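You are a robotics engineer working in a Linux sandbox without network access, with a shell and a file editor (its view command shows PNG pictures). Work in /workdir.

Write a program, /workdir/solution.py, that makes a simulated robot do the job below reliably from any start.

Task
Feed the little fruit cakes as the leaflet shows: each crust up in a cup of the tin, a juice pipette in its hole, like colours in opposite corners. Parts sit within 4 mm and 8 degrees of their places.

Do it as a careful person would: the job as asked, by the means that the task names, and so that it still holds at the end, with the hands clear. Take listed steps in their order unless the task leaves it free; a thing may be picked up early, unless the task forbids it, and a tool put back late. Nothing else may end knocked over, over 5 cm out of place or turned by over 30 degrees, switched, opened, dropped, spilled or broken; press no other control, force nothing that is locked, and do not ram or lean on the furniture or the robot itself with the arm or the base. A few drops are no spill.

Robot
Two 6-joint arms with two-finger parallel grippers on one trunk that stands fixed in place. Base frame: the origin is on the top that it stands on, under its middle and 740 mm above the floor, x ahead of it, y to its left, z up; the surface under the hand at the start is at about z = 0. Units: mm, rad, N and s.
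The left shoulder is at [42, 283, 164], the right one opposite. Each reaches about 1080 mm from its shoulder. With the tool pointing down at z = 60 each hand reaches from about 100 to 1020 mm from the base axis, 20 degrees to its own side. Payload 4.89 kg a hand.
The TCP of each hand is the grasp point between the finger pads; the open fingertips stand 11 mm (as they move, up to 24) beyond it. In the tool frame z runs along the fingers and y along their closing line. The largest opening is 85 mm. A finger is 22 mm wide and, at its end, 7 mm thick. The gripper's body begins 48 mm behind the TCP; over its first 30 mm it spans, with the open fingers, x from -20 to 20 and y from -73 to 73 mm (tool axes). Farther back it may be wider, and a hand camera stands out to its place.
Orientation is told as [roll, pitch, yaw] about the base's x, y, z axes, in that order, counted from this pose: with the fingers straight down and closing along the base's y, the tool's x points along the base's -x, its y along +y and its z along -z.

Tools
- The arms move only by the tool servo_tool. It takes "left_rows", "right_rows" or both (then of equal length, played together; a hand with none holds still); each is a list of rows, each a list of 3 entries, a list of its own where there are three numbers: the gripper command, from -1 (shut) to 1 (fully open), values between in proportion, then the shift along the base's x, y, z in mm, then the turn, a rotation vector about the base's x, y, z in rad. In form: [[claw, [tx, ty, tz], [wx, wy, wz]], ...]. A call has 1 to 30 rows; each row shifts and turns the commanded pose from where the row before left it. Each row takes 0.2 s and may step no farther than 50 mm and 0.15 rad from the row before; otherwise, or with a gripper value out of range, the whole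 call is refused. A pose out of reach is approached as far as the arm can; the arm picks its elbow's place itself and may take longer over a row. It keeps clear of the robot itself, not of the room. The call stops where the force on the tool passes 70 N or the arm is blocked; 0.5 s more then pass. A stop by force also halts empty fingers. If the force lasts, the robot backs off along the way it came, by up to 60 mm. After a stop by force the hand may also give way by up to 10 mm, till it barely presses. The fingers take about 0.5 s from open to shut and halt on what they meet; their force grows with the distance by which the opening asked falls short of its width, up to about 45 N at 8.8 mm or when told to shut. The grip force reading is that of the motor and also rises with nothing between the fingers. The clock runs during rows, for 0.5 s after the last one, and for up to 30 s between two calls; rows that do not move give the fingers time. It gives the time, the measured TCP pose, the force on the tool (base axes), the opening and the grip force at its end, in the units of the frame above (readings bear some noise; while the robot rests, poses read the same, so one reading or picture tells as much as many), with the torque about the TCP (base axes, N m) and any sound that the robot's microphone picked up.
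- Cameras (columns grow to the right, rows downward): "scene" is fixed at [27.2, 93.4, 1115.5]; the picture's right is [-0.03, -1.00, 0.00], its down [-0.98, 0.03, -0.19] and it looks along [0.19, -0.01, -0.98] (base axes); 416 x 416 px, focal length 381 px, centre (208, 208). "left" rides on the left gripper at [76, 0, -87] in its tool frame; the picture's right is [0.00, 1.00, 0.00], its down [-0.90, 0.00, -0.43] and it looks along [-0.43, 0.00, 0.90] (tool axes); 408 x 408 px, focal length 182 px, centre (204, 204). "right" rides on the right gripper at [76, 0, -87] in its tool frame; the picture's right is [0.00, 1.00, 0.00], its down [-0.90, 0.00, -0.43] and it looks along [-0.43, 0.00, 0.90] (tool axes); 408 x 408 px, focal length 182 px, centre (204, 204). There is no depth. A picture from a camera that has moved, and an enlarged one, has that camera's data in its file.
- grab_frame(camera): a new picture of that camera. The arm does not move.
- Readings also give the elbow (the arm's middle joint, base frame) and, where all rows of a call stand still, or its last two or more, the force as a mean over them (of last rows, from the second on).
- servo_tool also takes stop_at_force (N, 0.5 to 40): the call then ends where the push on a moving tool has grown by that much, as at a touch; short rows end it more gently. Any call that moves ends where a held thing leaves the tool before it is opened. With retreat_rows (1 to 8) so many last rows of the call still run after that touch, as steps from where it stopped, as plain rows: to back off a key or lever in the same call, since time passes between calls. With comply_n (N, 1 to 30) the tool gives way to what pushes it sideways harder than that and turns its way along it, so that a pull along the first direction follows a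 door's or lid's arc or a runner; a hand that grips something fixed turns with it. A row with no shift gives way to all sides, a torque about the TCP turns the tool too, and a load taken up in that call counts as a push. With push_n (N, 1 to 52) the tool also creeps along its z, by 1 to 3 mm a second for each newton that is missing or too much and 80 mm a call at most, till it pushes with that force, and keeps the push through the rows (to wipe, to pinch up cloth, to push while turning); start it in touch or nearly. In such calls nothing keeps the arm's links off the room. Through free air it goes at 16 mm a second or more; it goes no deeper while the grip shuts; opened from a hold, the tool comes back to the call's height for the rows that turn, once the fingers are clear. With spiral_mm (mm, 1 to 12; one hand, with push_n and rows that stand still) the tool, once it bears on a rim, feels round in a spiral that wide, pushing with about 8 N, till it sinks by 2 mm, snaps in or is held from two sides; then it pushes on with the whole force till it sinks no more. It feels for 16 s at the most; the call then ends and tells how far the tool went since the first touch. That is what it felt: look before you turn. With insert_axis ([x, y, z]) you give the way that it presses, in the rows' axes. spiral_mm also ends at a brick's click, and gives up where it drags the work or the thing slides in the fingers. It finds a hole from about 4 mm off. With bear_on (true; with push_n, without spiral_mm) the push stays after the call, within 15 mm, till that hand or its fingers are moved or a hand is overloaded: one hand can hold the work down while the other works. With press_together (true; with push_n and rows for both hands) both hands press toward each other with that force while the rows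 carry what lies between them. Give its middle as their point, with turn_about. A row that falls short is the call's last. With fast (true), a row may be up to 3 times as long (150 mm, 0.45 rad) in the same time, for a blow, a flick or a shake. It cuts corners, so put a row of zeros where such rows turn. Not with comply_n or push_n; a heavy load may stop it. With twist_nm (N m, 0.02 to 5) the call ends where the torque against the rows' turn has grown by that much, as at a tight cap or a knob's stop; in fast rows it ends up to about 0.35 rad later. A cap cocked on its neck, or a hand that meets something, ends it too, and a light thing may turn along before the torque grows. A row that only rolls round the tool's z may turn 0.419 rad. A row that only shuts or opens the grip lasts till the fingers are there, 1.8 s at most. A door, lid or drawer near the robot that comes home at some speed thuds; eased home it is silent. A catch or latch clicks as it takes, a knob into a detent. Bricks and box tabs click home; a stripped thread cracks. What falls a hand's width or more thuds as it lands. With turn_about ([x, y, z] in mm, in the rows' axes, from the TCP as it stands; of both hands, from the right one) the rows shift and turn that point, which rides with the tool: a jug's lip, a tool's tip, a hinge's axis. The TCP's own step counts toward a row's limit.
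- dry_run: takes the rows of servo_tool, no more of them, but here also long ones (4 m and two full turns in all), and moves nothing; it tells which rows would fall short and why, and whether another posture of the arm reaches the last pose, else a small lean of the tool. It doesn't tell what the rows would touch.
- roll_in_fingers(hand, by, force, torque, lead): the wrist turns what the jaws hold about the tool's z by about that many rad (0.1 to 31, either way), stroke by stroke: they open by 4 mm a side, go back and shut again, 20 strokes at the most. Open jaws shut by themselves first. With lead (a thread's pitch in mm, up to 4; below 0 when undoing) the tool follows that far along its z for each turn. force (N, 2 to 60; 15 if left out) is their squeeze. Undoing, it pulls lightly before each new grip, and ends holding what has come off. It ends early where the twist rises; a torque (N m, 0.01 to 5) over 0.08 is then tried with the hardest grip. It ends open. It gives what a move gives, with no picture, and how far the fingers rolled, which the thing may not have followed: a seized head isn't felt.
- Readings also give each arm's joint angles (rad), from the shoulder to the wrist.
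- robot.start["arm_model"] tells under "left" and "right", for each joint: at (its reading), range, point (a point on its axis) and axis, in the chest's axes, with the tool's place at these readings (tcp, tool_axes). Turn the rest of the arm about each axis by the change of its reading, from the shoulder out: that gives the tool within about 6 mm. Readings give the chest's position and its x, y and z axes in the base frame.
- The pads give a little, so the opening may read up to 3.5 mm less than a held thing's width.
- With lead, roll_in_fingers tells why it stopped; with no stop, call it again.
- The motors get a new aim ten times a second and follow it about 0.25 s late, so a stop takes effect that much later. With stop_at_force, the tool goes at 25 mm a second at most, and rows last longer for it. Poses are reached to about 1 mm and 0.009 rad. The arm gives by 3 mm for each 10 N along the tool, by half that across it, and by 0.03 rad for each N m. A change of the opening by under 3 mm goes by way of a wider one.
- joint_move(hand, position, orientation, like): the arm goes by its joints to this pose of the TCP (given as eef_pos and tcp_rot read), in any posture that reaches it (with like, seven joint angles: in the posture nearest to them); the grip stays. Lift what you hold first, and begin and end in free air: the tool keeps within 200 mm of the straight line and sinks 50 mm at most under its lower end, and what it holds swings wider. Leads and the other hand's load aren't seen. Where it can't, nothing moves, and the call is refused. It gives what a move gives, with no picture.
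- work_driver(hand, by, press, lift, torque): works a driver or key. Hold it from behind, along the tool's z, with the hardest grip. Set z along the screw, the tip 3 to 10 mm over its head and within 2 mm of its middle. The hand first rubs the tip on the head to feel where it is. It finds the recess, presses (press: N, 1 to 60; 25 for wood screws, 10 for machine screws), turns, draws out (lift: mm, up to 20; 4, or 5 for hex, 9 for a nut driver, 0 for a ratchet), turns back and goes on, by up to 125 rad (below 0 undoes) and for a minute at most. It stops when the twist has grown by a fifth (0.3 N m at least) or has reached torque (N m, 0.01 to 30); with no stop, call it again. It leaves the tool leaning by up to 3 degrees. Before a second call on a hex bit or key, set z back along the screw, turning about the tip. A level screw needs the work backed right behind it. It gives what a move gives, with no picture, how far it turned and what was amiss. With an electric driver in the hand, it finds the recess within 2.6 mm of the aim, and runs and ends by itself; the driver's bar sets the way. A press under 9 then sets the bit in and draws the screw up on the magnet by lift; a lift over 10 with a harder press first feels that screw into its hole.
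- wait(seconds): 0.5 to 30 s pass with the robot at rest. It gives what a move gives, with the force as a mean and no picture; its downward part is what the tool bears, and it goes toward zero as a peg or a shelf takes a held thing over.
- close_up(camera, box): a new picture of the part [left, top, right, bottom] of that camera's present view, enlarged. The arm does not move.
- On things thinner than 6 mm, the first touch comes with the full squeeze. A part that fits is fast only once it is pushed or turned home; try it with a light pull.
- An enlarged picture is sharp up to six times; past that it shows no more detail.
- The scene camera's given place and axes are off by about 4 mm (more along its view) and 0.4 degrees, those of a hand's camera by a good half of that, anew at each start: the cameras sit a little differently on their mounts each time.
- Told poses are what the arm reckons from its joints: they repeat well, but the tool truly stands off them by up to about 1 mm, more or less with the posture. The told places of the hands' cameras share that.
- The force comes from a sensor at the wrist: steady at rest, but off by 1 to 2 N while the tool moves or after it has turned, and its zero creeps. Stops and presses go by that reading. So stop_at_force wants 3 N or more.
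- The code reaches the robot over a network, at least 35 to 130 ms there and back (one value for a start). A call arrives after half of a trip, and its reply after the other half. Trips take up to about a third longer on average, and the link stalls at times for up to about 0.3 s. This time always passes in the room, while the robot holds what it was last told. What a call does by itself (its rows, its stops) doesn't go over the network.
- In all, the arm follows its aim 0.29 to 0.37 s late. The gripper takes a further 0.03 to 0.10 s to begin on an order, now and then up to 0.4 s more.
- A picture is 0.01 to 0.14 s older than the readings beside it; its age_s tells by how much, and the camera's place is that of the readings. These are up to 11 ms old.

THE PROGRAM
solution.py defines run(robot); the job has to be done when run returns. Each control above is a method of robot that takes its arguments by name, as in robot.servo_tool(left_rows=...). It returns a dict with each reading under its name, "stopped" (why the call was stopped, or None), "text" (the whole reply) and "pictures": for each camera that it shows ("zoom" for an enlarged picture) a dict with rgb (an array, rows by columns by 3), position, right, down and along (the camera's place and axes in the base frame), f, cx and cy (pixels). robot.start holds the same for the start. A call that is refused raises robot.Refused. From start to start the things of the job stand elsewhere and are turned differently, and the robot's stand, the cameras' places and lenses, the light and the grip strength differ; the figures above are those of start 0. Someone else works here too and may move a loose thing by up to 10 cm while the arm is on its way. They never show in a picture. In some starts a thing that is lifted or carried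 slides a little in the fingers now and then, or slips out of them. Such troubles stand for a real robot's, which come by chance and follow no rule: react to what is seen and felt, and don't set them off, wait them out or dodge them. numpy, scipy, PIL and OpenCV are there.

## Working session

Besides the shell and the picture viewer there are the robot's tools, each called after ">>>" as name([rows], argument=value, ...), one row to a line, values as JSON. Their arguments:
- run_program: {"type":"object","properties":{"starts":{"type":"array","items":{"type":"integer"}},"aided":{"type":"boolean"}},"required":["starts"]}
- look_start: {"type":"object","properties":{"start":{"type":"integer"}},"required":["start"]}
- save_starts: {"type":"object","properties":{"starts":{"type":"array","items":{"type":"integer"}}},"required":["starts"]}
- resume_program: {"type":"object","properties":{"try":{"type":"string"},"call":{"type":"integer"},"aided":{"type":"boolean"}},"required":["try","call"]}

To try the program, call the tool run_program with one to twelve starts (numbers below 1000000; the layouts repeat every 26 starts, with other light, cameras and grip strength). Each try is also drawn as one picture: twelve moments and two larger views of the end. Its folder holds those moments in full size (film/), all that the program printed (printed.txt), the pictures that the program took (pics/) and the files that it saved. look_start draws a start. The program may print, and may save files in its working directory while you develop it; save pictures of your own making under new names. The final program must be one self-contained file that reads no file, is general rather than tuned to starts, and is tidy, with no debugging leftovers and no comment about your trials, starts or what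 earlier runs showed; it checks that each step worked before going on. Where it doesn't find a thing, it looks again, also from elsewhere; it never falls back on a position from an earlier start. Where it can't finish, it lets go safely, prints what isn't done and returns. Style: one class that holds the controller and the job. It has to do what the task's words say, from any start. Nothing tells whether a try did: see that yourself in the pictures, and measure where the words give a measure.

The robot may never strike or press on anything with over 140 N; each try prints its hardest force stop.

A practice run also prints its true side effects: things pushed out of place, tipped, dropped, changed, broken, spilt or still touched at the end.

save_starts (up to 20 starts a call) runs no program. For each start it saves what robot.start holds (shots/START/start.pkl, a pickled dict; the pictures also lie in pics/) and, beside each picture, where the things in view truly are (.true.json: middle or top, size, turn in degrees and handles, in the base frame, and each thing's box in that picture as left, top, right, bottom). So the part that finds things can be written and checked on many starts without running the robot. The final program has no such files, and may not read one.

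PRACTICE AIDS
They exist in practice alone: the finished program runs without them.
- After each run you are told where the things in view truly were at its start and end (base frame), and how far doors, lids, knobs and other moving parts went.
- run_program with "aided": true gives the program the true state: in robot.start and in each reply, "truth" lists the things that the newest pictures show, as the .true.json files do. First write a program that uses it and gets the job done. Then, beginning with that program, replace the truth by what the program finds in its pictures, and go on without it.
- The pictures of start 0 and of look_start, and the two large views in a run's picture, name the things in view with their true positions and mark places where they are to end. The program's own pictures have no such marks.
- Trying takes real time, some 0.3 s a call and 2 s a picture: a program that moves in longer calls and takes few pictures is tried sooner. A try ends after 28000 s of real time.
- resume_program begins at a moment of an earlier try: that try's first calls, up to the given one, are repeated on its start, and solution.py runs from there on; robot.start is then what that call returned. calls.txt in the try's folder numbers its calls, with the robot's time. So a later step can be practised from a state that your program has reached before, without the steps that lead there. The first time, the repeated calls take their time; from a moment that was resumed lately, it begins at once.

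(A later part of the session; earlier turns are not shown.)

View /workdir/my/mont0.png

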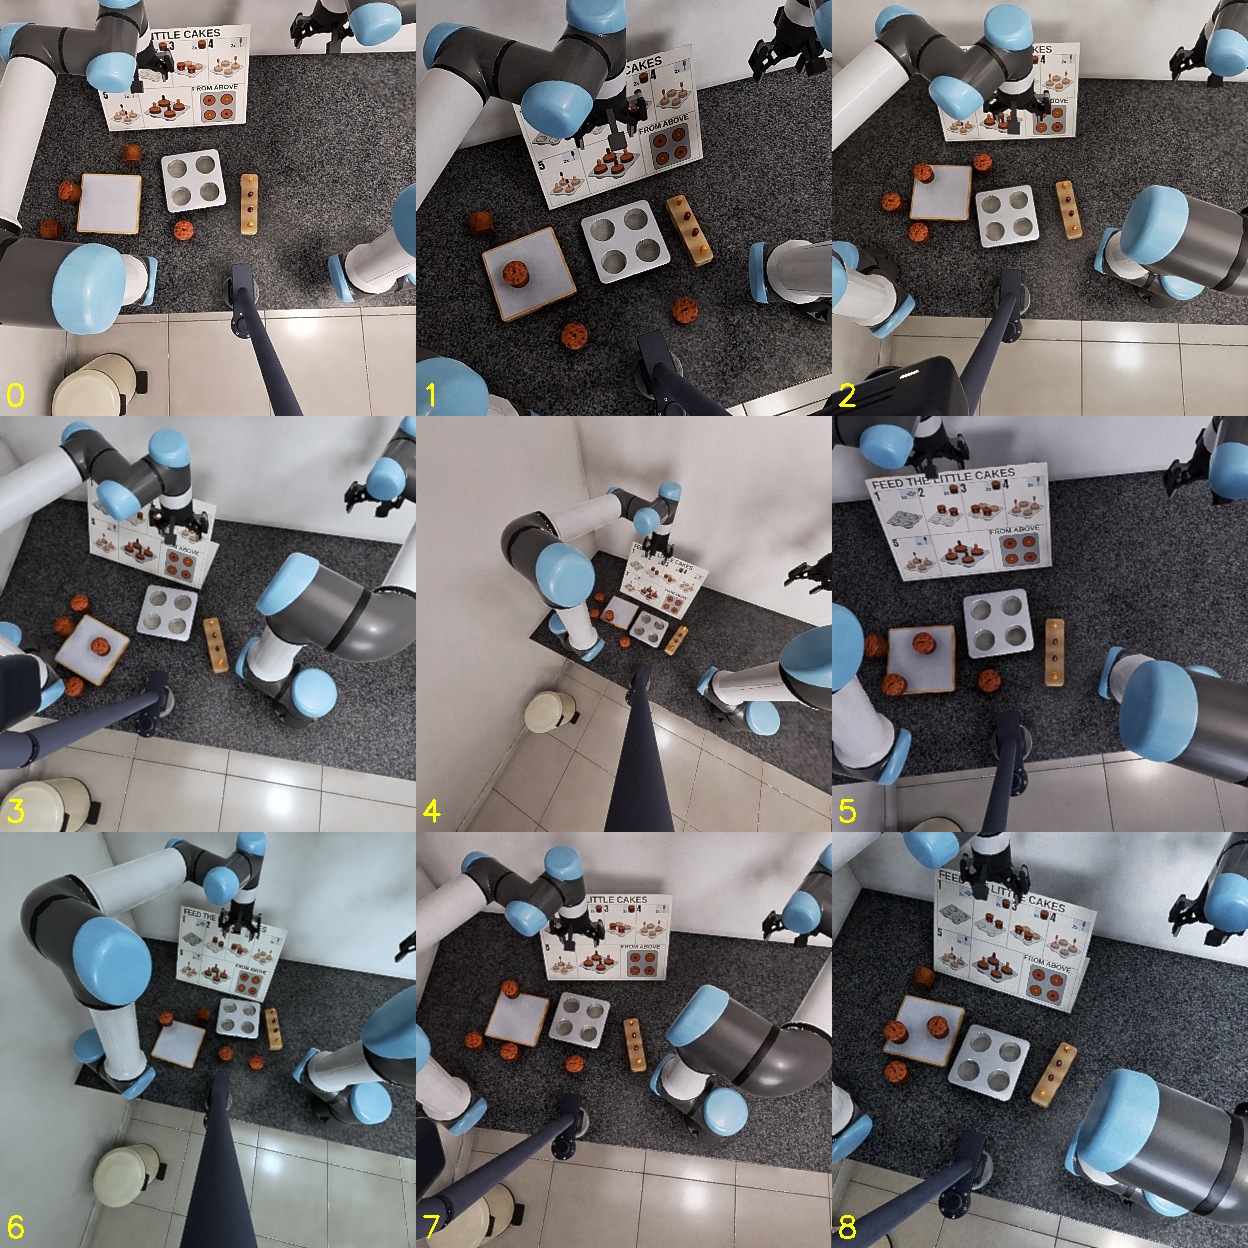

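View /workdir/my/mont1.png

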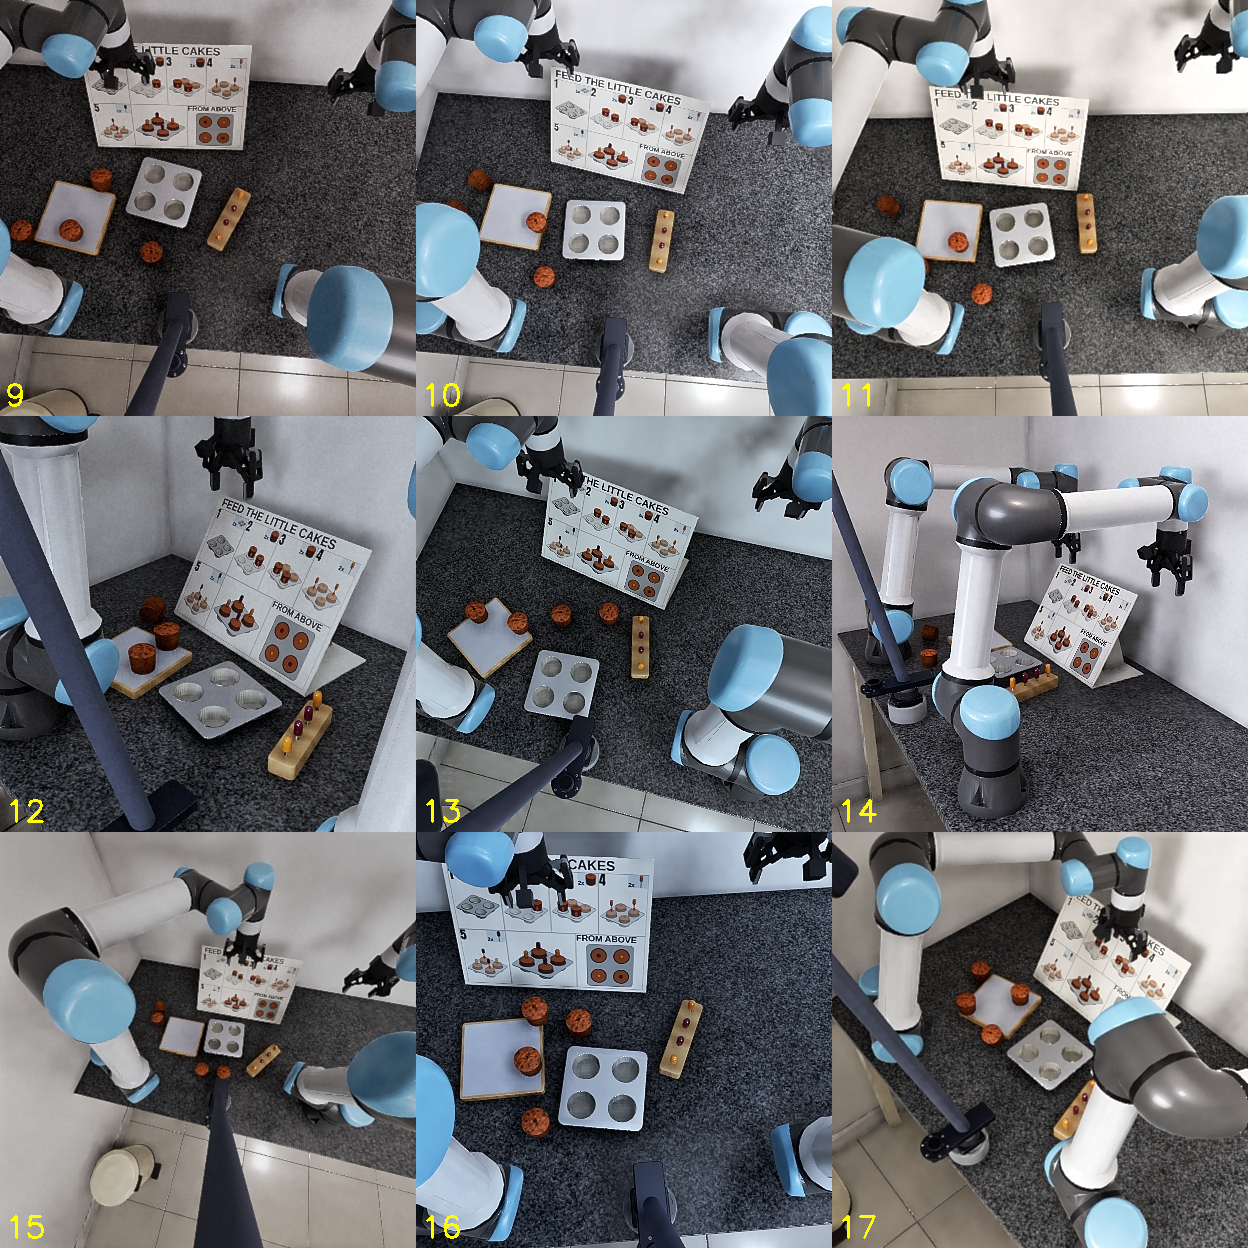

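View /workdir/my/mont2.png

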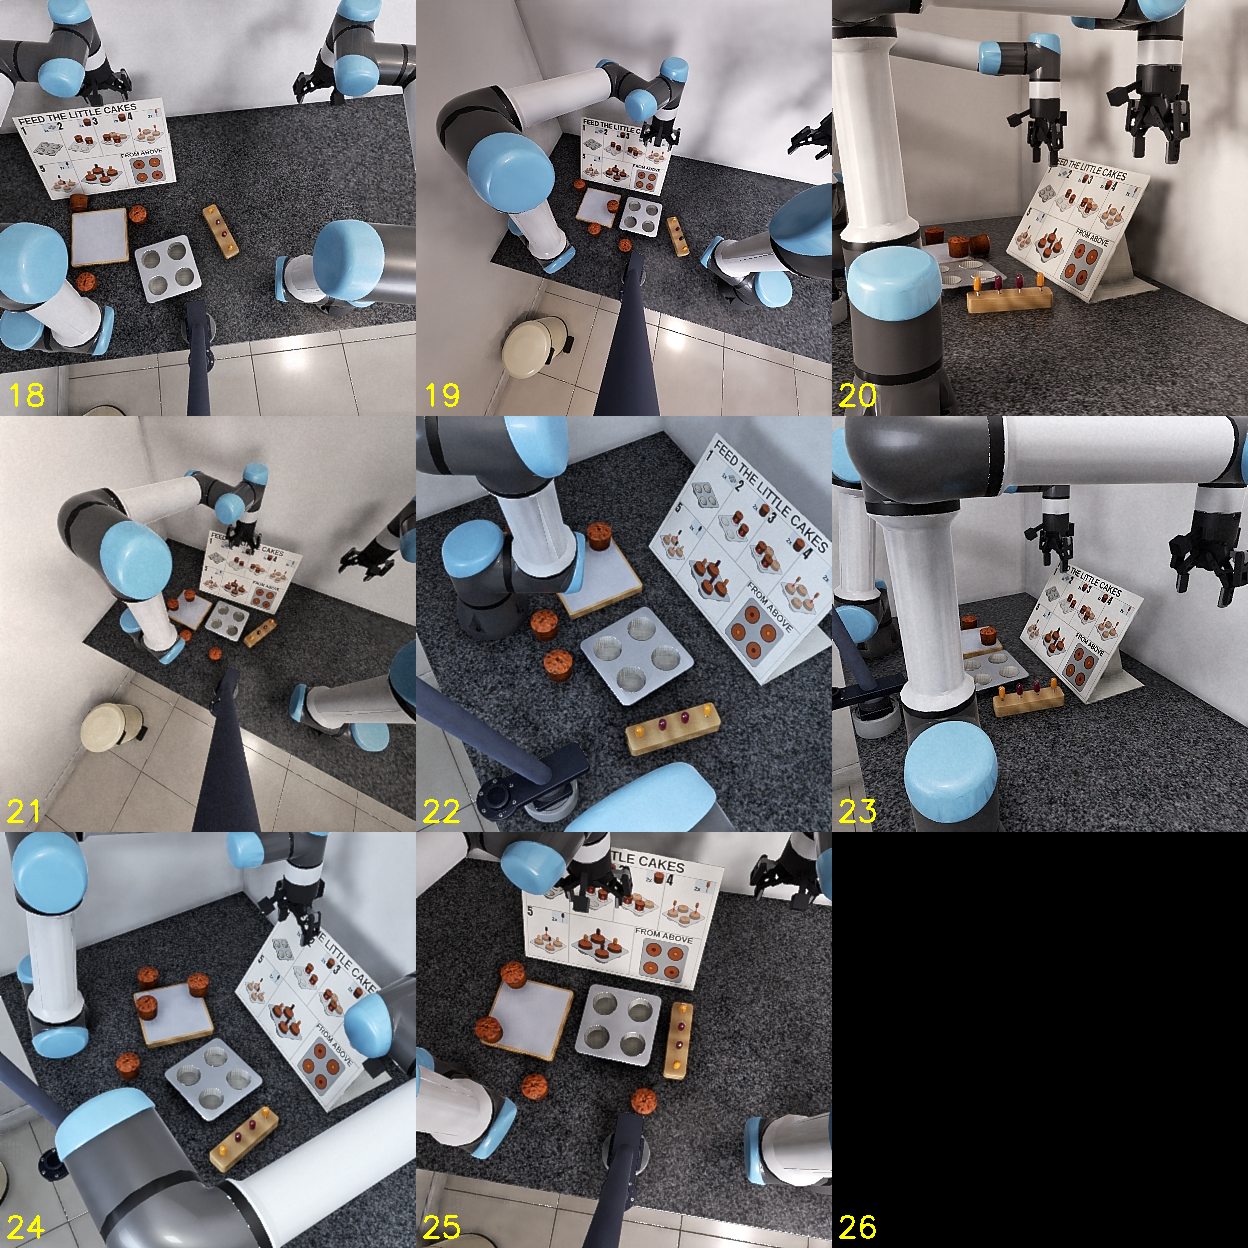

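```bash
cd /workdir; python3 -c "
import json,pickle
for i in range(26):
    d=pickle.load(open(f'shots/{i}/start.pkl','rb'))
    p=d['pictures']['scene']
    print('==',i,'cam',p['position'],p['along'],p['f'],p['rgb'].shape,'L',d['left_eef_pos'],d['left_tcp_rot'],'R',d['right_eef_pos'],d['right_tcp_rot'],d['chest position'])
    seen={}
    for c in ['scene','left','right']:
        for t in json.load(open(f'shots/{i}/pics/000_{c}.true.json'))['things']:
            seen[(t['name'],tuple(t['centre']))]=t
    for k in sorted(seen):
        t=seen[k]; print('   ',t['name'][:14],t['centre'],t['size'],t['yaw'],t['tilt'], {a:b for a,b in t.items() if a not in ('name','centre','size','yaw','tilt','box','foot_top_z')} or '')
"
```

```text
== 0 cam [  27.2   93.4 1115.5] [ 0.1894 -0.0058 -0.9819] 381.4 (416, 416, 3) L [513.3, 226.2, 282.0] [0.0, 0.0, 0.0] R [593.2, -192.9, 280.1] [0.0, 0.0, -0.002] [0.1, 0.0, 164.1]
    apple juice pi [316.0, -40.0, 37.0] [15.0, 15.0, 66.0] -94.0 2 
    cake feeding l [597.0, 172.0, 133.0] [420.0, 193.0, 265.0] -88.0 0 
    cooling board [265.0, 372.0, 9.0] [176.0, 176.0, 18.0] -94.0 0 
    four cup tin [325.0, 124.0, 14.0] [172.0, 172.0, 27.0] -83.0 0 
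    grape juice pi [271.0, -39.0, 37.0] [15.0, 15.0, 66.0] -94.0 2 
    little fruit c [175.0, 154.0, 25.0] [55.0, 55.0, 50.0] -127.0 0 
    little fruit c [192.0, 538.0, 26.0] [55.0, 55.0, 50.0] -180.0 86 
    little fruit c [299.0, 484.0, 33.0] [55.0, 55.0, 50.0] 117.0 27 
    little fruit c [413.0, 306.0, 26.0] [55.0, 55.0, 50.0] -109.0 86 
== 1 cam [ -73.5   92.4 1030.1] [ 0.4041 -0.1219 -0.9066] 459.7 (416, 416, 3) L [388.3, -9.9, 346.0] [0.0, 0.0, 0.0] R [456.4, -393.7, 315.1] [0.0, 0.0, 0.002] [0.1, 0.0, 163.9]
    apple juice pi [224.0, -181.0, 37.0] [15.0, 15.0, 66.0] -86.0 2 
    apple juice pi [356.0, -170.0, 37.0] [15.0, 15.0, 66.0] -86.0 2 
    cake feeding l [556.0, -69.0, 133.0] [420.0, 193.0, 265.0] -86.0 0 
    cooling board [299.0, 216.0, 9.0] [176.0, 176.0, 18.0] -83.0 0 
    four cup tin [306.0, -21.0, 14.0] [172.0, 172.0, 27.0] -88.0 0 
    grape juice pi [268.0, -178.0, 37.0] [15.0, 15.0, 66.0] -86.0 2 
    grape juice pi [311.0, -175.0, 37.0] [15.0, 15.0, 66.0] -86.0 2 
    little fruit c [106.0, -96.0, 25.0] [55.0, 55.0, 50.0] 78.0 0 
    little fruit c [123.0, 147.0, 25.0] [55.0, 55.0, 50.0] 9.0 0 
    little fruit c [290.0, 239.0, 43.0] [55.0, 55.0, 50.0] -36.0 0 
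    little fruit c [447.0, 298.0, 26.0] [55.0, 55.0, 50.0] -83.0 86 
    pipette rack [290.0, -176.0, 15.0] [48.0, 176.0, 30.0] -86.0 0 
== 2 cam [ -47.8  -82.5 1125.6] [ 0.2764  0.0082 -0.961 ] 381.9 (416, 416, 3) L [387.7, -19.1, 353.5] [0.0, 0.0, -0.002] R [534.1, -446.2, 315.5] [0.0, -0.004, -0.005] [-0.1, 0.2, 164.0]
    apple juice pi [203.0, -172.0, 37.0] [15.0, 15.0, 66.0] -78.0 2 
    apple juice pi [332.0, -143.0, 37.0] [15.0, 15.0, 66.0] -78.0 2 
    cake feeding l [601.0, 38.0, 133.0] [420.0, 193.0, 265.0] -86.0 0 
    cooling board [315.0, 235.0, 9.0] [176.0, 176.0, 18.0] -90.0 0 
    four cup tin [242.0, 28.0, 14.0] [172.0, 172.0, 27.0] -79.0 0 
    grape juice pi [246.0, -163.0, 37.0] [15.0, 15.0, 66.0] -78.0 2 
    grape juice pi [289.0, -153.0, 37.0] [15.0, 15.0, 66.0] -78.0 2 
    little fruit c [181.0, 283.0, 25.0] [55.0, 55.0, 50.0] 125.0 0 
    little fruit c [272.0, 375.0, 25.0] [55.0, 55.0, 50.0] -120.0 0 
    little fruit c [363.0, 285.0, 43.0] [55.0, 55.0, 50.0] 150.0 0 
    little fruit c [407.0, 110.0, 25.0] [55.0, 55.0, 50.0] -102.0 0 
    pipette rack [268.0, -157.0, 15.0] [48.0, 176.0, 30.0] -78.0 0 
== 3 cam [-138.  -178.9 1132.9] [ 0.3371  0.0535 -0.9399] 363.4 (416, 416, 3) L [387.3, -20.9, 331.7] [0.0, -0.002, -0.002] R [573.1, -511.9, 291.5] [0.0, 0.0, -0.004] [0.0, 0.0, 164.0]
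    apple juice pi [264.0, -124.0, 37.0] [15.0, 15.0, 66.0] -69.0 2 
    cake feeding l [530.0, 122.0, 133.0] [420.0, 193.0, 265.0] -101.0 0 
    four cup tin [287.0, 25.0, 14.0] [172.0, 172.0, 27.0] -92.0 0 
    grape juice pi [182.0, -157.0, 37.0] [15.0, 15.0, 66.0] -69.0 2 
    grape juice pi [223.0, -141.0, 37.0] [15.0, 15.0, 66.0] -69.0 2 
    little fruit c [-2.0, 255.0, 25.0] [55.0, 55.0, 50.0] -72.0 0 
    little fruit c [131.0, 205.0, 43.0] [55.0, 55.0, 50.0] -6.0 0 
    little fruit c [182.0, 342.0, 33.0] [55.0, 55.0, 50.0] 119.0 28 
    little fruit c [267.0, 315.0, 25.0] [55.0, 55.0, 50.0] 88.0 0 
    pipette rack [203.0, -148.0, 15.0] [48.0, 176.0, 30.0] -69.0 0 
== 4 cam [-104.    27.2  841.8] [ 0.392   0.1907 -0.9   ] 159.7 (416, 416, 3) L [535.5, 168.3, 277.2] [0.0, -0.002, 0.002] R [564.1, -420.7, 339.6] [0.003, -0.004, -0.006] [0.1, 0.1, 164.0]
    apple juice pi [356.0, -110.0, 37.0] [15.0, 15.0, 66.0] -102.0 2 
    cake feeding l [543.0, 119.0, 133.0] [420.0, 193.0, 265.0] -95.0 0 
    cooling board [316.0, 266.0, 9.0] [176.0, 176.0, 18.0] -91.0 0 
    four cup tin [288.0, 64.0, 14.0] [172.0, 172.0, 27.0] -94.0 0 
    little fruit c [150.0, 150.0, 25.0] [55.0, 55.0, 50.0] 172.0 0 
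    little fruit c [232.0, 387.0, 25.0] [55.0, 55.0, 50.0] -113.0 0 
    little fruit c [253.0, 299.0, 43.0] [55.0, 55.0, 50.0] 40.0 0 
    little fruit c [345.0, 417.0, 25.0] [55.0, 55.0, 50.0] 78.0 0 
    pipette rack [292.0, -97.0, 15.0] [48.0, 176.0, 30.0] -102.0 0 
== 5 cam [  23.4  -77.3 1083.1] [ 0.2415 -0.0266 -0.97  ] 405.6 (416, 416, 3) L [640.7, 91.6, 249.0] [0.0, 0.0, -0.002] R [471.4, -446.0, 328.7] [0.0, 0.0, 0.0] [-0.1, -0.0, 164.1]
    apple juice pi [151.0, -125.0, 37.0] [15.0, 15.0, 66.0] -97.0 2 
    apple juice pi [283.0, -141.0, 37.0] [15.0, 15.0, 66.0] -97.0 2 
    cake feeding l [564.0, 54.0, 133.0] [420.0, 193.0, 265.0] -90.0 0 
    four cup tin [312.0, 8.0, 14.0] [172.0, 172.0, 27.0] -88.0 0 
    grape juice pi [195.0, -131.0, 37.0] [15.0, 15.0, 66.0] -97.0 2 
    grape juice pi [239.0, -137.0, 37.0] [15.0, 15.0, 66.0] -97.0 2 
    little fruit c [158.0, 42.0, 25.0] [55.0, 55.0, 50.0] 97.0 0 
    little fruit c [174.0, 281.0, 43.0] [55.0, 55.0, 50.0] 100.0 0 
    little fruit c [272.0, 202.0, 43.0] [55.0, 55.0, 50.0] 64.0 0 
    little fruit c [281.0, 333.0, 33.0] [55.0, 55.0, 50.0] -52.0 26 
== 6 cam [-103.1   11.8  838.3] [ 0.3756  0.0781 -0.9235] 215.1 (416, 416, 3) L [559.6, 41.8, 253.2] [0.0, 0.0, 0.0] R [489.9, -505.8, 324.7] [-0.002, 0.0, 0.002] [0.0, -0.2, 164.0]
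    apple juice pi [398.0, -156.0, 37.0] [15.0, 15.0, 66.0] -76.0 2 
    cake feeding l [585.0, 79.0, 133.0] [420.0, 193.0, 265.0] -96.0 0 
    four cup tin [354.0, -24.0, 14.0] [172.0, 172.0, 27.0] -87.0 0 
    grape juice pi [312.0, -178.0, 37.0] [15.0, 15.0, 66.0] -76.0 2 
    grape juice pi [355.0, -168.0, 37.0] [15.0, 15.0, 66.0] -76.0 2 
    little fruit c [166.0, -119.0, 25.0] [55.0, 55.0, 50.0] 70.0 0 
    little fruit c [178.0, 1.0, 25.0] [55.0, 55.0, 50.0] -73.0 0 
    little fruit c [273.0, 272.0, 43.0] [55.0, 55.0, 50.0] -144.0 0 
    little fruit c [335.0, 129.0, 26.0] [55.0, 55.0, 50.0] 95.0 86 
    pipette rack [334.0, -172.0, 15.0] [48.0, 176.0, 30.0] -76.0 0 
== 7 cam [ -82.5 -176.8 1137.8] [ 0.311   0.0376 -0.9497] 355.5 (416, 416, 3) L [474.1, 23.5, 279.1] [0.0, 0.0, 0.0] R [553.0, -545.2, 281.9] [0.0, -0.001, 0.0] [-0.1, -0.2, 163.9]
    apple juice pi [335.0, -143.0, 37.0] [15.0, 15.0, 66.0] -74.0 2 
    cake feeding l [601.0, -23.0, 133.0] [420.0, 193.0, 265.0] -83.0 0 
    cooling board [322.0, 247.0, 9.0] [176.0, 176.0, 18.0] -96.0 0 
    four cup tin [336.0, 32.0, 14.0] [172.0, 172.0, 27.0] -97.0 0 
    grape juice pi [293.0, -157.0, 37.0] [15.0, 15.0, 66.0] -74.0 2 
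    little fruit c [177.0, 21.0, 25.0] [55.0, 55.0, 50.0] 69.0 0 
    little fruit c [194.0, 239.0, 25.0] [55.0, 55.0, 50.0] 51.0 0 
    little fruit c [217.0, 363.0, 25.0] [55.0, 55.0, 50.0] -4.0 0 
    little fruit c [407.0, 281.0, 43.0] [55.0, 55.0, 50.0] -31.0 0 
    pipette rack [272.0, -162.0, 15.0] [48.0, 176.0, 30.0] -74.0 0 
== 8 cam [ -31.5 -178.6 1055.7] [ 0.3525  0.086  -0.9319] 411.6 (416, 416, 3) L [557.1, 66.2, 324.3] [0.0, -0.002, 0.002] R [547.1, -374.4, 338.1] [-0.004, -0.002, 0.002] [0.0, -0.1, 164.0]
    apple juice pi [212.0, -124.0, 37.0] [15.0, 15.0, 66.0] -105.0 2 
    apple juice pi [341.0, -156.0, 37.0] [15.0, 15.0, 66.0] -105.0 2 
    cake feeding l [580.0, 58.0, 133.0] [420.0, 193.0, 265.0] -95.0 0 
    cooling board [315.0, 235.0, 9.0] [176.0, 176.0, 18.0] -90.0 0 
    four cup tin [268.0, 34.0, 14.0] [172.0, 172.0, 27.0] -95.0 0 
    grape juice pi [255.0, -135.0, 37.0] [15.0, 15.0, 66.0] -105.0 2 
    grape juice pi [298.0, -146.0, 37.0] [15.0, 15.0, 66.0] -105.0 2 
    little fruit c [178.0, 257.0, 25.0] [55.0, 55.0, 50.0] 21.0 0 
    little fruit c [279.0, 292.0, 43.0] [55.0, 55.0, 50.0] 29.0 0 
    little fruit c [320.0, 190.0, 43.0] [55.0, 55.0, 50.0] -34.0 0 
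    little fruit c [464.0, 288.0, 26.0] [55.0, 55.0, 50.0] -85.0 86 
== 9 cam [ -13.8  -67.7 1083.5] [ 0.3002  0.0227 -0.9536] 403.5 (416, 416, 3) L [537.4, 161.0, 266.5] [0.0, 0.0, 0.0] R [494.1, -358.5, 306.0] [0.0, 0.0, 0.002] [0.1, 0.0, 163.8]
    apple juice pi [227.0, -83.0, 37.0] [15.0, 15.0, 66.0] -114.0 2 
    apple juice pi [349.0, -136.0, 37.0] [15.0, 15.0, 66.0] -114.0 2 
    cake feeding l [587.0, 78.0, 133.0] [420.0, 193.0, 265.0] -87.0 0 
    cooling board [261.0, 309.0, 9.0] [176.0, 176.0, 18.0] -99.0 0 
    four cup tin [349.0, 74.0, 14.0] [172.0, 172.0, 27.0] -101.0 0 
    grape juice pi [268.0, -101.0, 37.0] [15.0, 15.0, 66.0] -114.0 2 
    grape juice pi [308.0, -119.0, 37.0] [15.0, 15.0, 66.0] -114.0 2 
    little fruit c [176.0, 86.0, 25.0] [55.0, 55.0, 50.0] -15.0 0 
    little fruit c [206.0, 435.0, 25.0] [55.0, 55.0, 50.0] 132.0 0 
    little fruit c [215.0, 302.0, 43.0] [55.0, 55.0, 50.0] 94.0 0 
    little fruit c [366.0, 250.0, 33.0] [55.0, 55.0, 50.0] -104.0 27 
    pipette rack [289.0, -110.0, 15.0] [48.0, 176.0, 30.0] -114.0 0 
== 10 cam [  46.4  -19.3 1061.7] [ 0.3017  0.0261 -0.953 ] 375.0 (416, 416, 3) L [617.5, 203.2, 318.3] [0.0, 0.002, 0.0] R [488.8, -275.7, 342.6] [0.0, 0.001, 0.0] [-0.0, -0.0, 164.0]
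    apple juice pi [232.0, -101.0, 37.0] [15.0, 15.0, 66.0] -96.0 2 
    apple juice pi [363.0, -113.0, 37.0] [15.0, 15.0, 66.0] -96.0 2 
    cake feeding l [581.0, 23.0, 133.0] [420.0, 193.0, 265.0] -100.0 0 
    cooling board [336.0, 323.0, 9.0] [176.0, 176.0, 18.0] -96.0 0 
    four cup tin [312.0, 86.0, 14.0] [172.0, 172.0, 27.0] -87.0 0 
    grape juice pi [275.0, -106.0, 37.0] [15.0, 15.0, 66.0] -96.0 2 
    grape juice pi [319.0, -110.0, 37.0] [15.0, 15.0, 66.0] -96.0 2 
    little fruit c [165.0, 206.0, 25.0] [55.0, 55.0, 50.0] -127.0 0 
    little fruit c [313.0, 248.0, 43.0] [55.0, 55.0, 50.0] 179.0 0 
    little fruit c [334.0, 495.0, 25.0] [55.0, 55.0, 50.0] -137.0 180 
    little fruit c [436.0, 446.0, 26.0] [55.0, 55.0, 50.0] -24.0 88 
    pipette rack [298.0, -108.0, 15.0] [48.0, 176.0, 30.0] -96.0 0 
== 11 cam [ -37.2   28.9 1134.8] [ 0.3394 -0.005  -0.9406] 393.4 (416, 416, 3) L [540.4, 150.7, 353.9] [0.0, 0.0, 0.0] R [592.0, -361.3, 356.4] [0.0, 0.0, 0.0] [-0.1, 0.1, 163.9]
    apple juice pi [246.0, -113.0, 37.0] [15.0, 15.0, 66.0] -89.0 2 
    apple juice pi [378.0, -109.0, 37.0] [15.0, 15.0, 66.0] -89.0 2 
    cake feeding l [539.0, 109.0, 133.0] [420.0, 193.0, 265.0] -96.0 0 
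    cooling board [297.0, 295.0, 9.0] [176.0, 176.0, 18.0] -96.0 0 
    four cup tin [279.0, 79.0, 14.0] [172.0, 172.0, 27.0] 8.0 0 
    grape juice pi [290.0, -112.0, 37.0] [15.0, 15.0, 66.0] -89.0 2 
    grape juice pi [334.0, -111.0, 37.0] [15.0, 15.0, 66.0] -89.0 2 
    little fruit c [107.0, 188.0, 25.0] [55.0, 55.0, 50.0] -70.0 0 
    little fruit c [187.0, 372.0, 25.0] [55.0, 55.0, 50.0] 151.0 0 
    little fruit c [251.0, 258.0, 43.0] [55.0, 55.0, 50.0] -19.0 0 
    little fruit c [374.0, 479.0, 25.0] [55.0, 55.0, 50.0] -97.0 180 
== 12 cam [-296.9 -403.3  690.4] [ 0.615   0.5986 -0.5133] 571.5 (416, 416, 3) L [588.5, 388.8, 308.9] [0.0, 0.002, 0.0] R [653.2, -281.1, 272.7] [0.0, -0.002, 0.002] [-0.2, -0.1, 164.1]
    apple juice pi [283.0, -14.0, 37.0] [15.0, 15.0, 66.0] -77.0 2 
    apple juice pi [412.0, 17.0, 37.0] [15.0, 15.0, 66.0] -77.0 2 
    cake feeding l [575.0, 272.0, 133.0] [420.0, 193.0, 265.0] -96.0 0 
    cooling board [305.0, 398.0, 9.0] [176.0, 176.0, 18.0] -85.0 0 
    four cup tin [322.0, 171.0, 14.0] [172.0, 172.0, 27.0] 168.0 0 
    grape juice pi [326.0, -4.0, 37.0] [15.0, 15.0, 66.0] -77.0 2 
    grape juice pi [369.0, 6.0, 37.0] [15.0, 15.0, 66.0] -77.0 2 
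    little fruit c [290.0, 352.0, 43.0] [55.0, 55.0, 50.0] 28.0 0 
    little fruit c [381.0, 379.0, 43.0] [55.0, 55.0, 50.0] -97.0 0 
    little fruit c [451.0, 508.0, 26.0] [55.0, 55.0, 50.0] 114.0 86 
== 13 cam [ -70.2 -129.9 1101.9] [ 0.3751  0.0945 -0.9222] 409.5 (416, 416, 3) L [529.5, 185.6, 342.3] [0.0, 0.0, 0.002] R [601.7, -335.0, 336.4] [-0.002, 0.002, 0.001] [-0.1, -0.1, 164.1]
    apple juice pi [247.0, -101.0, 37.0] [15.0, 15.0, 66.0] -78.0 2 
    apple juice pi [376.0, -71.0, 37.0] [15.0, 15.0, 66.0] -78.0 2 
    cake feeding l [583.0, 58.0, 133.0] [420.0, 193.0, 265.0] -102.0 0 
    four cup tin [153.0, 93.0, 14.0] [172.0, 172.0, 27.0] -87.0 0 
    grape juice pi [291.0, -91.0, 37.0] [15.0, 15.0, 66.0] -78.0 2 
    grape juice pi [333.0, -82.0, 37.0] [15.0, 15.0, 66.0] -78.0 2 
    little fruit c [287.0, 261.0, 43.0] [55.0, 55.0, 50.0] 82.0 0 
    little fruit c [290.0, 387.0, 43.0] [55.0, 55.0, 50.0] 28.0 0 
    little fruit c [346.0, 155.0, 25.0] [55.0, 55.0, 50.0] 77.0 0 
    little fruit c [385.0, 24.0, 25.0] [55.0, 55.0, 50.0] -47.0 0 
== 14 cam [ -335.4 -1351.9   773.5] [ 0.4502  0.8209 -0.3512] 571.5 (416, 416, 3) L [624.4, 226.1, 305.8] [0.0, 0.0, 0.0] R [624.6, -278.7, 340.6] [0.0, -0.002, 0.0] [-0.0, 0.1, 164.0]
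    apple juice pi [284.0, -61.0, 37.0] [15.0, 15.0, 66.0] -78.0 2 
    apple juice pi [413.0, -32.0, 37.0] [15.0, 15.0, 66.0] -78.0 2 
    cake feeding l [606.0, 96.0, 133.0] [420.0, 193.0, 265.0] -89.0 0 
    cooling board [356.0, 350.0, 9.0] [176.0, 176.0, 18.0] -90.0 0 
    four cup tin [354.0, 133.0, 14.0] [172.0, 172.0, 27.0] -171.0 0 
    grape juice pi [327.0, -51.0, 37.0] [15.0, 15.0, 66.0] -78.0 2 
    grape juice pi [370.0, -42.0, 37.0] [15.0, 15.0, 66.0] -78.0 2 
    little fruit c [154.0, 281.0, 25.0] [55.0, 55.0, 50.0] -116.0 0 
    little fruit c [222.0, 480.0, 26.0] [55.0, 55.0, 50.0] 39.0 86 
== 15 cam [-101.2   13.4  840.1] [ 0.4006  0.092  -0.9116] 190.6 (416, 416, 3) L [474.6, 21.6, 289.5] [0.0, 0.002, 0.002] R [466.9, -422.5, 262.6] [-0.002, 0.0, -0.002] [0.2, -0.1, 164.1]
    apple juice pi [271.0, -200.0, 37.0] [15.0, 15.0, 66.0] -126.0 2 
    cake feeding l [519.0, -13.0, 133.0] [420.0, 193.0, 265.0] -89.0 0 
    cooling board [253.0, 225.0, 9.0] [176.0, 176.0, 18.0] -90.0 0 
    four cup tin [286.0, 27.0, 14.0] [172.0, 172.0, 27.0] -87.0 0 
    little fruit c [110.0, 94.0, 25.0] [55.0, 55.0, 50.0] 107.0 0 
    little fruit c [117.0, 1.0, 25.0] [55.0, 55.0, 50.0] -113.0 0 
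    little fruit c [309.0, 364.0, 25.0] [55.0, 55.0, 50.0] -80.0 0 
    little fruit c [374.0, 374.0, 26.0] [55.0, 55.0, 50.0] -68.0 86 
    pipette rack [218.0, -162.0, 15.0] [48.0, 176.0, 30.0] -126.0 0 
== 16 cam [-56.4  57.5 984.3] [ 0.3884 -0.0297 -0.921 ] 480.9 (416, 416, 3) L [535.1, 171.0, 273.0] [0.0, 0.0, 0.0] R [497.4, -259.9, 342.0] [0.0, 0.0, 0.002] [-0.1, -0.0, 164.0]
    apple juice pi [284.0, -77.0, 37.0] [15.0, 15.0, 66.0] -114.0 2 
    apple juice pi [406.0, -131.0, 37.0] [15.0, 15.0, 66.0] -114.0 2 
    cake feeding l [593.0, 156.0, 133.0] [420.0, 193.0, 265.0] -97.0 0 
    cooling board [332.0, 286.0, 9.0] [176.0, 176.0, 18.0] -89.0 0 
    four cup tin [244.0, 71.0, 14.0] [172.0, 172.0, 27.0] 81.0 0 
    grape juice pi [325.0, -95.0, 37.0] [15.0, 15.0, 66.0] -114.0 2 
    grape juice pi [365.0, -113.0, 37.0] [15.0, 15.0, 66.0] -114.0 2 
    little fruit c [178.0, 211.0, 25.0] [55.0, 55.0, 50.0] 178.0 0 
    little fruit c [306.0, 224.0, 43.0] [55.0, 55.0, 50.0] -73.0 0 
    little fruit c [393.0, 116.0, 25.0] [55.0, 55.0, 50.0] -60.0 0 
    little fruit c [421.0, 209.0, 43.0] [55.0, 55.0, 50.0] -175.0 0 
    pipette rack [346.0, -104.0, 15.0] [48.0, 176.0, 30.0] -114.0 0 
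== 17 cam [-281.3 -596.1 1266.4] [ 0.3951  0.4648 -0.7924] 571.5 (416, 416, 3) L [555.7, 72.9, 270.1] [-0.002, -0.002, -0.004] R [630.1, -435.5, 249.8] [0.002, 0.0, -0.002] [-0.1, 0.1, 164.0]
    apple juice pi [205.0, -127.0, 37.0] [15.0, 15.0, 66.0] -75.0 2 
    apple juice pi [332.0, -90.0, 37.0] [15.0, 15.0, 66.0] -75.0 2 
    cake feeding l [594.0, 130.0, 133.0] [420.0, 193.0, 265.0] -88.0 0 
    cooling board [337.0, 304.0, 9.0] [176.0, 176.0, 18.0] -73.0 0 
    four cup tin [326.0, 71.0, 14.0] [172.0, 172.0, 27.0] 94.0 0 
    grape juice pi [248.0, -115.0, 37.0] [15.0, 15.0, 66.0] -75.0 2 
    grape juice pi [290.0, -103.0, 37.0] [15.0, 15.0, 66.0] -75.0 2 
    little fruit c [243.0, 214.0, 33.0] [55.0, 55.0, 50.0] 89.0 24 
    little fruit c [251.0, 346.0, 43.0] [55.0, 55.0, 50.0] 106.0 0 
    little fruit c [366.0, 436.0, 25.0] [55.0, 55.0, 50.0] 20.0 0 
    little fruit c [390.0, 276.0, 43.0] [55.0, 55.0, 50.0] 81.0 0 
    pipette rack [269.0, -109.0, 15.0] [48.0, 176.0, 30.0] -75.0 0 
== 18 cam [  -7.   -27.3 1107.9] [ 0.3271 -0.0384 -0.9442] 351.8 (416, 416, 3) L [610.3, 174.1, 311.2] [0.0, 0.0, 0.0] R [540.2, -383.8, 322.5] [-0.002, -0.001, 0.002] [-0.1, -0.1, 164.0]
    apple juice pi [349.0, -79.0, 37.0] [15.0, 15.0, 66.0] -71.0 2 
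    cake feeding l [568.0, 238.0, 133.0] [420.0, 193.0, 265.0] -87.0 0 
    cooling board [315.0, 285.0, 9.0] [176.0, 176.0, 18.0] -90.0 0 
    four cup tin [187.0, 76.0, 14.0] [172.0, 172.0, 27.0] -79.0 0 
    grape juice pi [307.0, -95.0, 37.0] [15.0, 15.0, 66.0] -71.0 2 
    little fruit c [172.0, 321.0, 25.0] [55.0, 55.0, 50.0] 135.0 0 
    little fruit c [368.0, 155.0, 25.0] [55.0, 55.0, 50.0] 91.0 0 
    little fruit c [438.0, 347.0, 26.0] [55.0, 55.0, 50.0] 96.0 86 
== 19 cam [-99.6  16.3 842.1] [ 0.4248  0.1144 -0.898 ] 190.1 (416, 416, 3) L [474.5, 27.1, 263.0] [0.0, 0.0, 0.0] R [508.0, -475.7, 332.0] [0.0, 0.0, 0.0] [-0.1, 0.1, 164.0]
    apple juice pi [273.0, -120.0, 37.0] [15.0, 15.0, 66.0] -62.0 2 
    cake feeding l [500.0, 172.0, 133.0] [420.0, 193.0, 265.0] -89.0 0 
    cooling board [265.0, 235.0, 9.0] [176.0, 176.0, 18.0] -90.0 0 
    four cup tin [265.0, 25.0, 14.0] [172.0, 172.0, 27.0] -90.0 0 
    little fruit c [107.0, 61.0, 25.0] [55.0, 55.0, 50.0] -24.0 0 
    little fruit c [145.0, 212.0, 25.0] [55.0, 55.0, 50.0] -57.0 0 
    little fruit c [268.0, 164.0, 43.0] [55.0, 55.0, 50.0] -128.0 0 
    little fruit c [347.0, 361.0, 25.0] [55.0, 55.0, 50.0] -170.0 0 
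    pipette rack [216.0, -152.0, 15.0] [48.0, 176.0, 30.0] -62.0 0 
== 20 cam [  -90.2 -1138.8   454.4] [ 0.4349  0.8749 -0.213 ] 571.5 (416, 416, 3) L [550.2, 108.8, 272.7] [-0.001, 0.0, 0.002] R [533.3, -343.2, 337.3] [0.0, 0.0, 0.0] [0.1, -0.1, 163.9]
    apple juice pi [297.0, -87.0, 37.0] [15.0, 15.0, 66.0] -105.0 2 
    apple juice pi [426.0, -119.0, 37.0] [15.0, 15.0, 66.0] -105.0 2 
    cake feeding l [609.0, 46.0, 133.0] [420.0, 193.0, 265.0] -89.0 0 
    cooling board [299.0, 272.0, 9.0] [176.0, 176.0, 18.0] -86.0 0 
    four cup tin [315.0, 75.0, 14.0] [172.0, 172.0, 27.0] -90.0 0 
    grape juice pi [340.0, -98.0, 37.0] [15.0, 15.0, 66.0] -105.0 2 
    grape juice pi [383.0, -109.0, 37.0] [15.0, 15.0, 66.0] -105.0 2 
    little fruit c [357.0, 421.0, 25.0] [55.0, 55.0, 50.0] -59.0 0 
    little fruit c [365.0, 232.0, 43.0] [55.0, 55.0, 50.0] 61.0 0 
    little fruit c [443.0, 278.0, 26.0] [55.0, 55.0, 50.0] -103.0 86 
    pipette rack [362.0, -103.0, 15.0] [48.0, 176.0, 30.0] -105.0 0 
== 21 cam [-105.2   26.5  840.5] [ 0.3757  0.1819 -0.9087] 182.4 (416, 416, 3) L [531.3, 179.0, 250.4] [-0.003, -0.002, 0.001] R [563.3, -266.6, 282.0] [0.0, 0.0, 0.0] [-0.1, 0.1, 164.1]
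    apple juice pi [369.0, -77.0, 37.0] [15.0, 15.0, 66.0] -116.0 2 
    cake feeding l [526.0, 133.0, 133.0] [420.0, 193.0, 265.0] -86.0 0 
    cooling board [279.0, 323.0, 9.0] [176.0, 176.0, 18.0] -94.0 0 
    four cup tin [300.0, 119.0, 14.0] [172.0, 172.0, 27.0] -91.0 0 
    grape juice pi [329.0, -58.0, 37.0] [15.0, 15.0, 66.0] -116.0 2 
    little fruit c [115.0, 101.0, 25.0] [55.0, 55.0, 50.0] 151.0 0 
    little fruit c [133.0, 262.0, 25.0] [55.0, 55.0, 50.0] -58.0 0 
    little fruit c [251.0, 396.0, 43.0] [55.0, 55.0, 50.0] 35.0 0 
    little fruit c [334.0, 349.0, 43.0] [55.0, 55.0, 50.0] -110.0 0 
    pipette rack [310.0, -48.0, 15.0] [48.0, 176.0, 30.0] -116.0 0 
== 22 cam [ -33.4 -330.7 1017. ] [ 0.2653  0.4811 -0.8355] 571.5 (416, 416, 3) L [358.3, 677.5, 293.7] [0.0, 0.0, 0.0] R [513.4, -282.5, 271.9] [0.002, 0.0, -0.002] [-0.2, 0.2, 164.0]
    apple juice pi [186.0, 7.0, 37.0] [15.0, 15.0, 66.0] -101.0 2 
    apple juice pi [317.0, -17.0, 37.0] [15.0, 15.0, 66.0] -101.0 2 
    cooling board [286.0, 402.0, 9.0] [176.0, 176.0, 18.0] -92.0 0 
    four cup tin [270.0, 165.0, 14.0] [172.0, 172.0, 27.0] -85.0 0 
    grape juice pi [230.0, -1.0, 37.0] [15.0, 15.0, 66.0] -101.0 2 
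    grape juice pi [273.0, -9.0, 37.0] [15.0, 15.0, 66.0] -101.0 2 
    little fruit c [121.0, 215.0, 25.0] [55.0, 55.0, 50.0] -98.0 0 
    little fruit c [137.0, 316.0, 25.0] [55.0, 55.0, 50.0] 173.0 0 
    little fruit c [187.0, 581.0, 26.0] [55.0, 55.0, 50.0] -135.0 86 
    little fruit c [343.0, 464.0, 43.0] [55.0, 55.0, 50.0] 54.0 0 
== 23 cam [ -21.  -792.6  574.2] [ 0.4548  0.7894 -0.4122] 373.2 (416, 416, 3) L [551.1, 105.7, 284.0] [0.0, 0.0, 0.002] R [568.9, -381.0, 343.1] [-0.002, -0.002, 0.0] [0.1, -0.2, 164.0]
    apple juice pi [276.0, -98.0, 37.0] [15.0, 15.0, 66.0] -104.0 2 
    apple juice pi [404.0, -129.0, 37.0] [15.0, 15.0, 66.0] -104.0 2 
    cake feeding l [576.0, 20.0, 133.0] [420.0, 193.0, 265.0] -94.0 0 
    cooling board [331.0, 279.0, 9.0] [176.0, 176.0, 18.0] -98.0 0 
    four cup tin [310.0, 62.0, 14.0] [172.0, 172.0, 27.0] -92.0 0 
    grape juice pi [318.0, -109.0, 37.0] [15.0, 15.0, 66.0] -104.0 2 
    grape juice pi [361.0, -119.0, 37.0] [15.0, 15.0, 66.0] -104.0 2 
    little fruit c [373.0, 395.0, 25.0] [55.0, 55.0, 50.0] 101.0 0 
    little fruit c [378.0, 231.0, 43.0] [55.0, 55.0, 50.0] 23.0 0 
    pipette rack [340.0, -114.0, 15.0] [48.0, 176.0, 30.0] -104.0 0 
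== 24 cam [ -40.8 -574.9 1173.9] [ 0.2821  0.5214 -0.8053] 571.5 (416, 416, 3) L [589.1, 195.0, 279.2] [-0.002, 0.0, 0.0] R [498.8, -256.2, 338.3] [0.0, 0.0, 0.002] [0.1, 0.2, 164.0]
    apple juice pi [243.0, -112.0, 37.0] [15.0, 15.0, 66.0] -75.0 2 
    apple juice pi [370.0, -77.0, 37.0] [15.0, 15.0, 66.0] -75.0 2 
    cake feeding l [606.0, 89.0, 133.0] [420.0, 193.0, 265.0] -89.0 0 
    cooling board [327.0, 308.0, 9.0] [176.0, 176.0, 18.0] -103.0 0 
    four cup tin [320.0, 74.0, 14.0] [172.0, 172.0, 27.0] -78.0 0 
    grape juice pi [285.0, -101.0, 37.0] [15.0, 15.0, 66.0] -75.0 2 
    grape juice pi [328.0, -90.0, 37.0] [15.0, 15.0, 66.0] -75.0 2 
    little fruit c [155.0, 199.0, 25.0] [55.0, 55.0, 50.0] 159.0 0 
    little fruit c [266.0, 330.0, 43.0] [55.0, 55.0, 50.0] -7.0 0 
    little fruit c [316.0, 436.0, 25.0] [55.0, 55.0, 50.0] 178.0 0 
    little fruit c [416.0, 336.0, 43.0] [55.0, 55.0, 50.0] -100.0 0 
    pipette rack [307.0, -95.0, 15.0] [48.0, 176.0, 30.0] -75.0 0 
== 25 cam [ -48.7  -17.4 1006.7] [ 0.2882  0.0466 -0.9564] 451.8 (416, 416, 3) L [455.3, 134.2, 250.3] [0.0, 0.0, 0.0] R [513.5, -227.5, 254.7] [-0.002, 0.0, 0.0] [0.1, -0.0, 164.1]
    apple juice pi [202.0, -80.0, 37.0] [15.0, 15.0, 66.0] -89.0 2 
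    apple juice pi [335.0, -77.0, 37.0] [15.0, 15.0, 66.0] -89.0 2 
    cake feeding l [512.0, 106.0, 133.0] [420.0, 193.0, 265.0] -94.0 0 
    cooling board [272.0, 279.0, 9.0] [176.0, 176.0, 18.0] -96.0 0 
    four cup tin [283.0, 63.0, 14.0] [172.0, 172.0, 27.0] -93.0 0 
    grape juice pi [246.0, -79.0, 37.0] [15.0, 15.0, 66.0] -89.0 2 
    grape juice pi [290.0, -79.0, 37.0] [15.0, 15.0, 66.0] -89.0 2 
    little fruit c [107.0, 220.0, 25.0] [55.0, 55.0, 50.0] -111.0 0 
    little fruit c [113.0, -22.0, 25.0] [55.0, 55.0, 50.0] -49.0 0 
    little fruit c [216.0, 347.0, 43.0] [55.0, 55.0, 50.0] 55.0 0 
    little fruit c [357.0, 324.0, 43.0] [55.0, 55.0, 50.0] 89.0 0 
    pipette rack [269.0, -79.0, 15.0] [48.0, 176.0, 30.0] -89.0 0 
```

```bash
cd /workdir; cat > solution.py <<'E'
import numpy as np, cv2
def run(robot):
    def sv(n,r,k='zoom'):
        p=r['pictures'][k]; cv2.imwrite(n+'.png',p['rgb'][...,::-1]); print(n,{a:(b if a!='rgb' else b.shape) for a,b in p.items()}, r.get('time'))
    sv('leaf',robot.close_up(camera='scene',box=[170,75,380,285]))
    sv('leaf2',robot.close_up(camera='scene',box=[205,155,335,285]))
    sv('cakes',robot.close_up(camera='scene',box=[110,170,200,260]))
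    sv('tin',robot.close_up(camera='scene',box=[155,220,285,350]))
    r=robot.close_up(camera='scene',box=[255,270,350,365])
    sv('rack',r); print(r['text'])
E
```

```text
(no output)
```

>>> run_program(starts=[12])

```text
start 12: the program ran to its end; ended at 0 s after 5 calls; force stops 0; side effects: none; picture: runs/003_start12/film.png
truly, at the start (base frame, mm): four cup tin middle [322.0, 171.0, 14.0], turned 168.0 degrees; little fruit cake middle [381.0, 379.0, 43.0], turned -97.0 degrees; apple juice pipette middle [283.0, -14.0, 37.0], turned -77.0 degrees; grape juice pipette middle [326.0, -4.0, 37.0], turned -77.0 degrees; little fruit cake middle [290.0, 352.0, 43.0], turned 28.0 degrees; apple juice pipette middle [412.0, 17.0, 37.0], turned -77.0 degrees; little fruit cake middle [451.0, 508.0, 26.0], turned 114.0 degrees; grape juice pipette middle [369.0, 6.0, 37.0], turned -77.0 degrees; cake feeding leaflet middle [575.0, 272.0, 133.0], turned -96.0 degrees; cooling board middle [305.0, 398.0, 9.0], turned -85.0 degrees
truly, at the end (base frame, mm): four cup tin middle [322.0, 171.0, 14.0], turned 168.0 degrees; little fruit cake middle [381.0, 379.0, 43.0], turned -97.0 degrees; apple juice pipette middle [283.0, -14.0, 37.0], turned -77.0 degrees; grape juice pipette middle [326.0, -4.0, 37.0], turned -77.0 degrees; little fruit cake middle [290.0, 352.0, 43.0], turned 28.0 degrees; apple juice pipette middle [412.0, 17.0, 37.0], turned -77.0 degrees; little fruit cake middle [451.0, 508.0, 26.0], turned 114.0 degrees; grape juice pipette middle [369.0, 6.0, 37.0], turned -77.0 degrees; cake feeding leaflet middle [575.0, 272.0, 133.0], turned -96.0 degrees; cooling board middle [305.0, 398.0, 9.0], turned -85.0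 degrees
leaf {'position': array([-296.9, -403.3,  690.4]), 'right': array([ 0.6975, -0.7166,  0.    ]), 'down': array([-0.3678, -0.358 , -0.8582]), 'along': array([ 0.615 ,  0.5986, -0.5133]), 'f': 1132.1, 'cx': 75.3, 'cy': 263.5, 'age_s': 0.024, 'rgb': (416, 416, 3)} None
leaf2 {'position': array([-296.9, -403.3,  690.4]), 'right': array([ 0.6975, -0.7166,  0.    ]), 'down': array([-0.3678, -0.358 , -0.8582]), 'along': array([ 0.615 ,  0.5986, -0.5133]), 'f': 1828.7, 'cx': 9.6, 'cy': 169.6, 'age_s': 0.04, 'rgb': (416, 416, 3)} None
cakes {'position': array([-296.9, -403.3,  690.4]), 'right': array([ 0.6975, -0.7166,  0.    ]), 'down': array([-0.3678, -0.358 , -0.8582]), 'along': array([ 0.615 ,  0.5986, -0.5133]), 'f': 2641.5, 'cx': 453.0, 'cy': 175.6, 'age_s': 0.034, 'rgb': (416, 416, 3)} None
tin {'position': array([-296.9, -403.3,  690.4]), 'right': array([ 0.6975, -0.7166,  0.    ]), 'down': array([-0.3678, -0.358 , -0.8582]), 'along': array([ 0.615 ,  0.5986, -0.5133]), 'f': 1828.7, 'cx': 169.6, 'cy': -38.4, 'age_s': 0.028, 'rgb': (416, 416, 3)} None
rack {'position': array([-296.9, -403.3,  690.4]), 'right': array([ 0.6975, -0.7166,  0.    ]), 'down': array([-0.3678, -0.358 , -0.8582]), 'along': array([ 0.615 ,  0.5986, -0.5133]), 'f': 2502.5, 'cx': -205.8, 'cy': -271.5, 'age_s': 0.031, 'rgb': (416, 416, 3)} None
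4.38 times; it has an f, cx and cy of its own
```

```bash
cd /workdir; ls runs/003_start12 runs/003_start12/*/; cat > my/mont.py <<'E'
import sys, cv2, numpy as np
out=sys.argv[1]; cols=int(sys.argv[2]); fs=sys.argv[3:]
S=416
if fs[0].isdigit(): S=int(fs[0]); fs=fs[1:]
ims=[cv2.resize(cv2.imread(f),(S,S),interpolation=cv2.INTER_AREA if S<400 else cv2.INTER_CUBIC) for f in fs]
while len(ims)%cols: ims.append(np.zeros_like(ims[0]))
cv2.imwrite(out,np.vstack([np.hstack(ims[i:i+cols]) for i in range(0,len(ims),cols)]))
E
cd runs/003_start12; python3 ../../my/mont.py ../../my/a.png 3 $(find . -name leaf.png) $(find . -name leaf2.png) $(find . -name cakes.png) $(find . -name tin.png) $(find . -name rack.png)
```

```text
runs/003_start12:
cakes.png
calls.txt
film
film.png
leaf.png
leaf2.png
pics
printed.txt
rack.png
solution.py
tin.png

runs/003_start12/film/:
00_0s.png
01_0s.png
02_0s.png
03_0s.png
04_0s.png
05_0s.png
06_0s.png
07_0s.png
08_0s.png
09_0s.png
10_0s.png
11_0s.png

runs/003_start12/pics/:
000_left.json
000_left.png
000_right.json
000_right.png
000_scene.json
000_scene.png
001_zoom.json
001_zoom.png
002_zoom.json
002_zoom.png
003_zoom.json
003_zoom.png
004_zoom.json
004_zoom.png
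005_zoom.json
005_zoom.png
```

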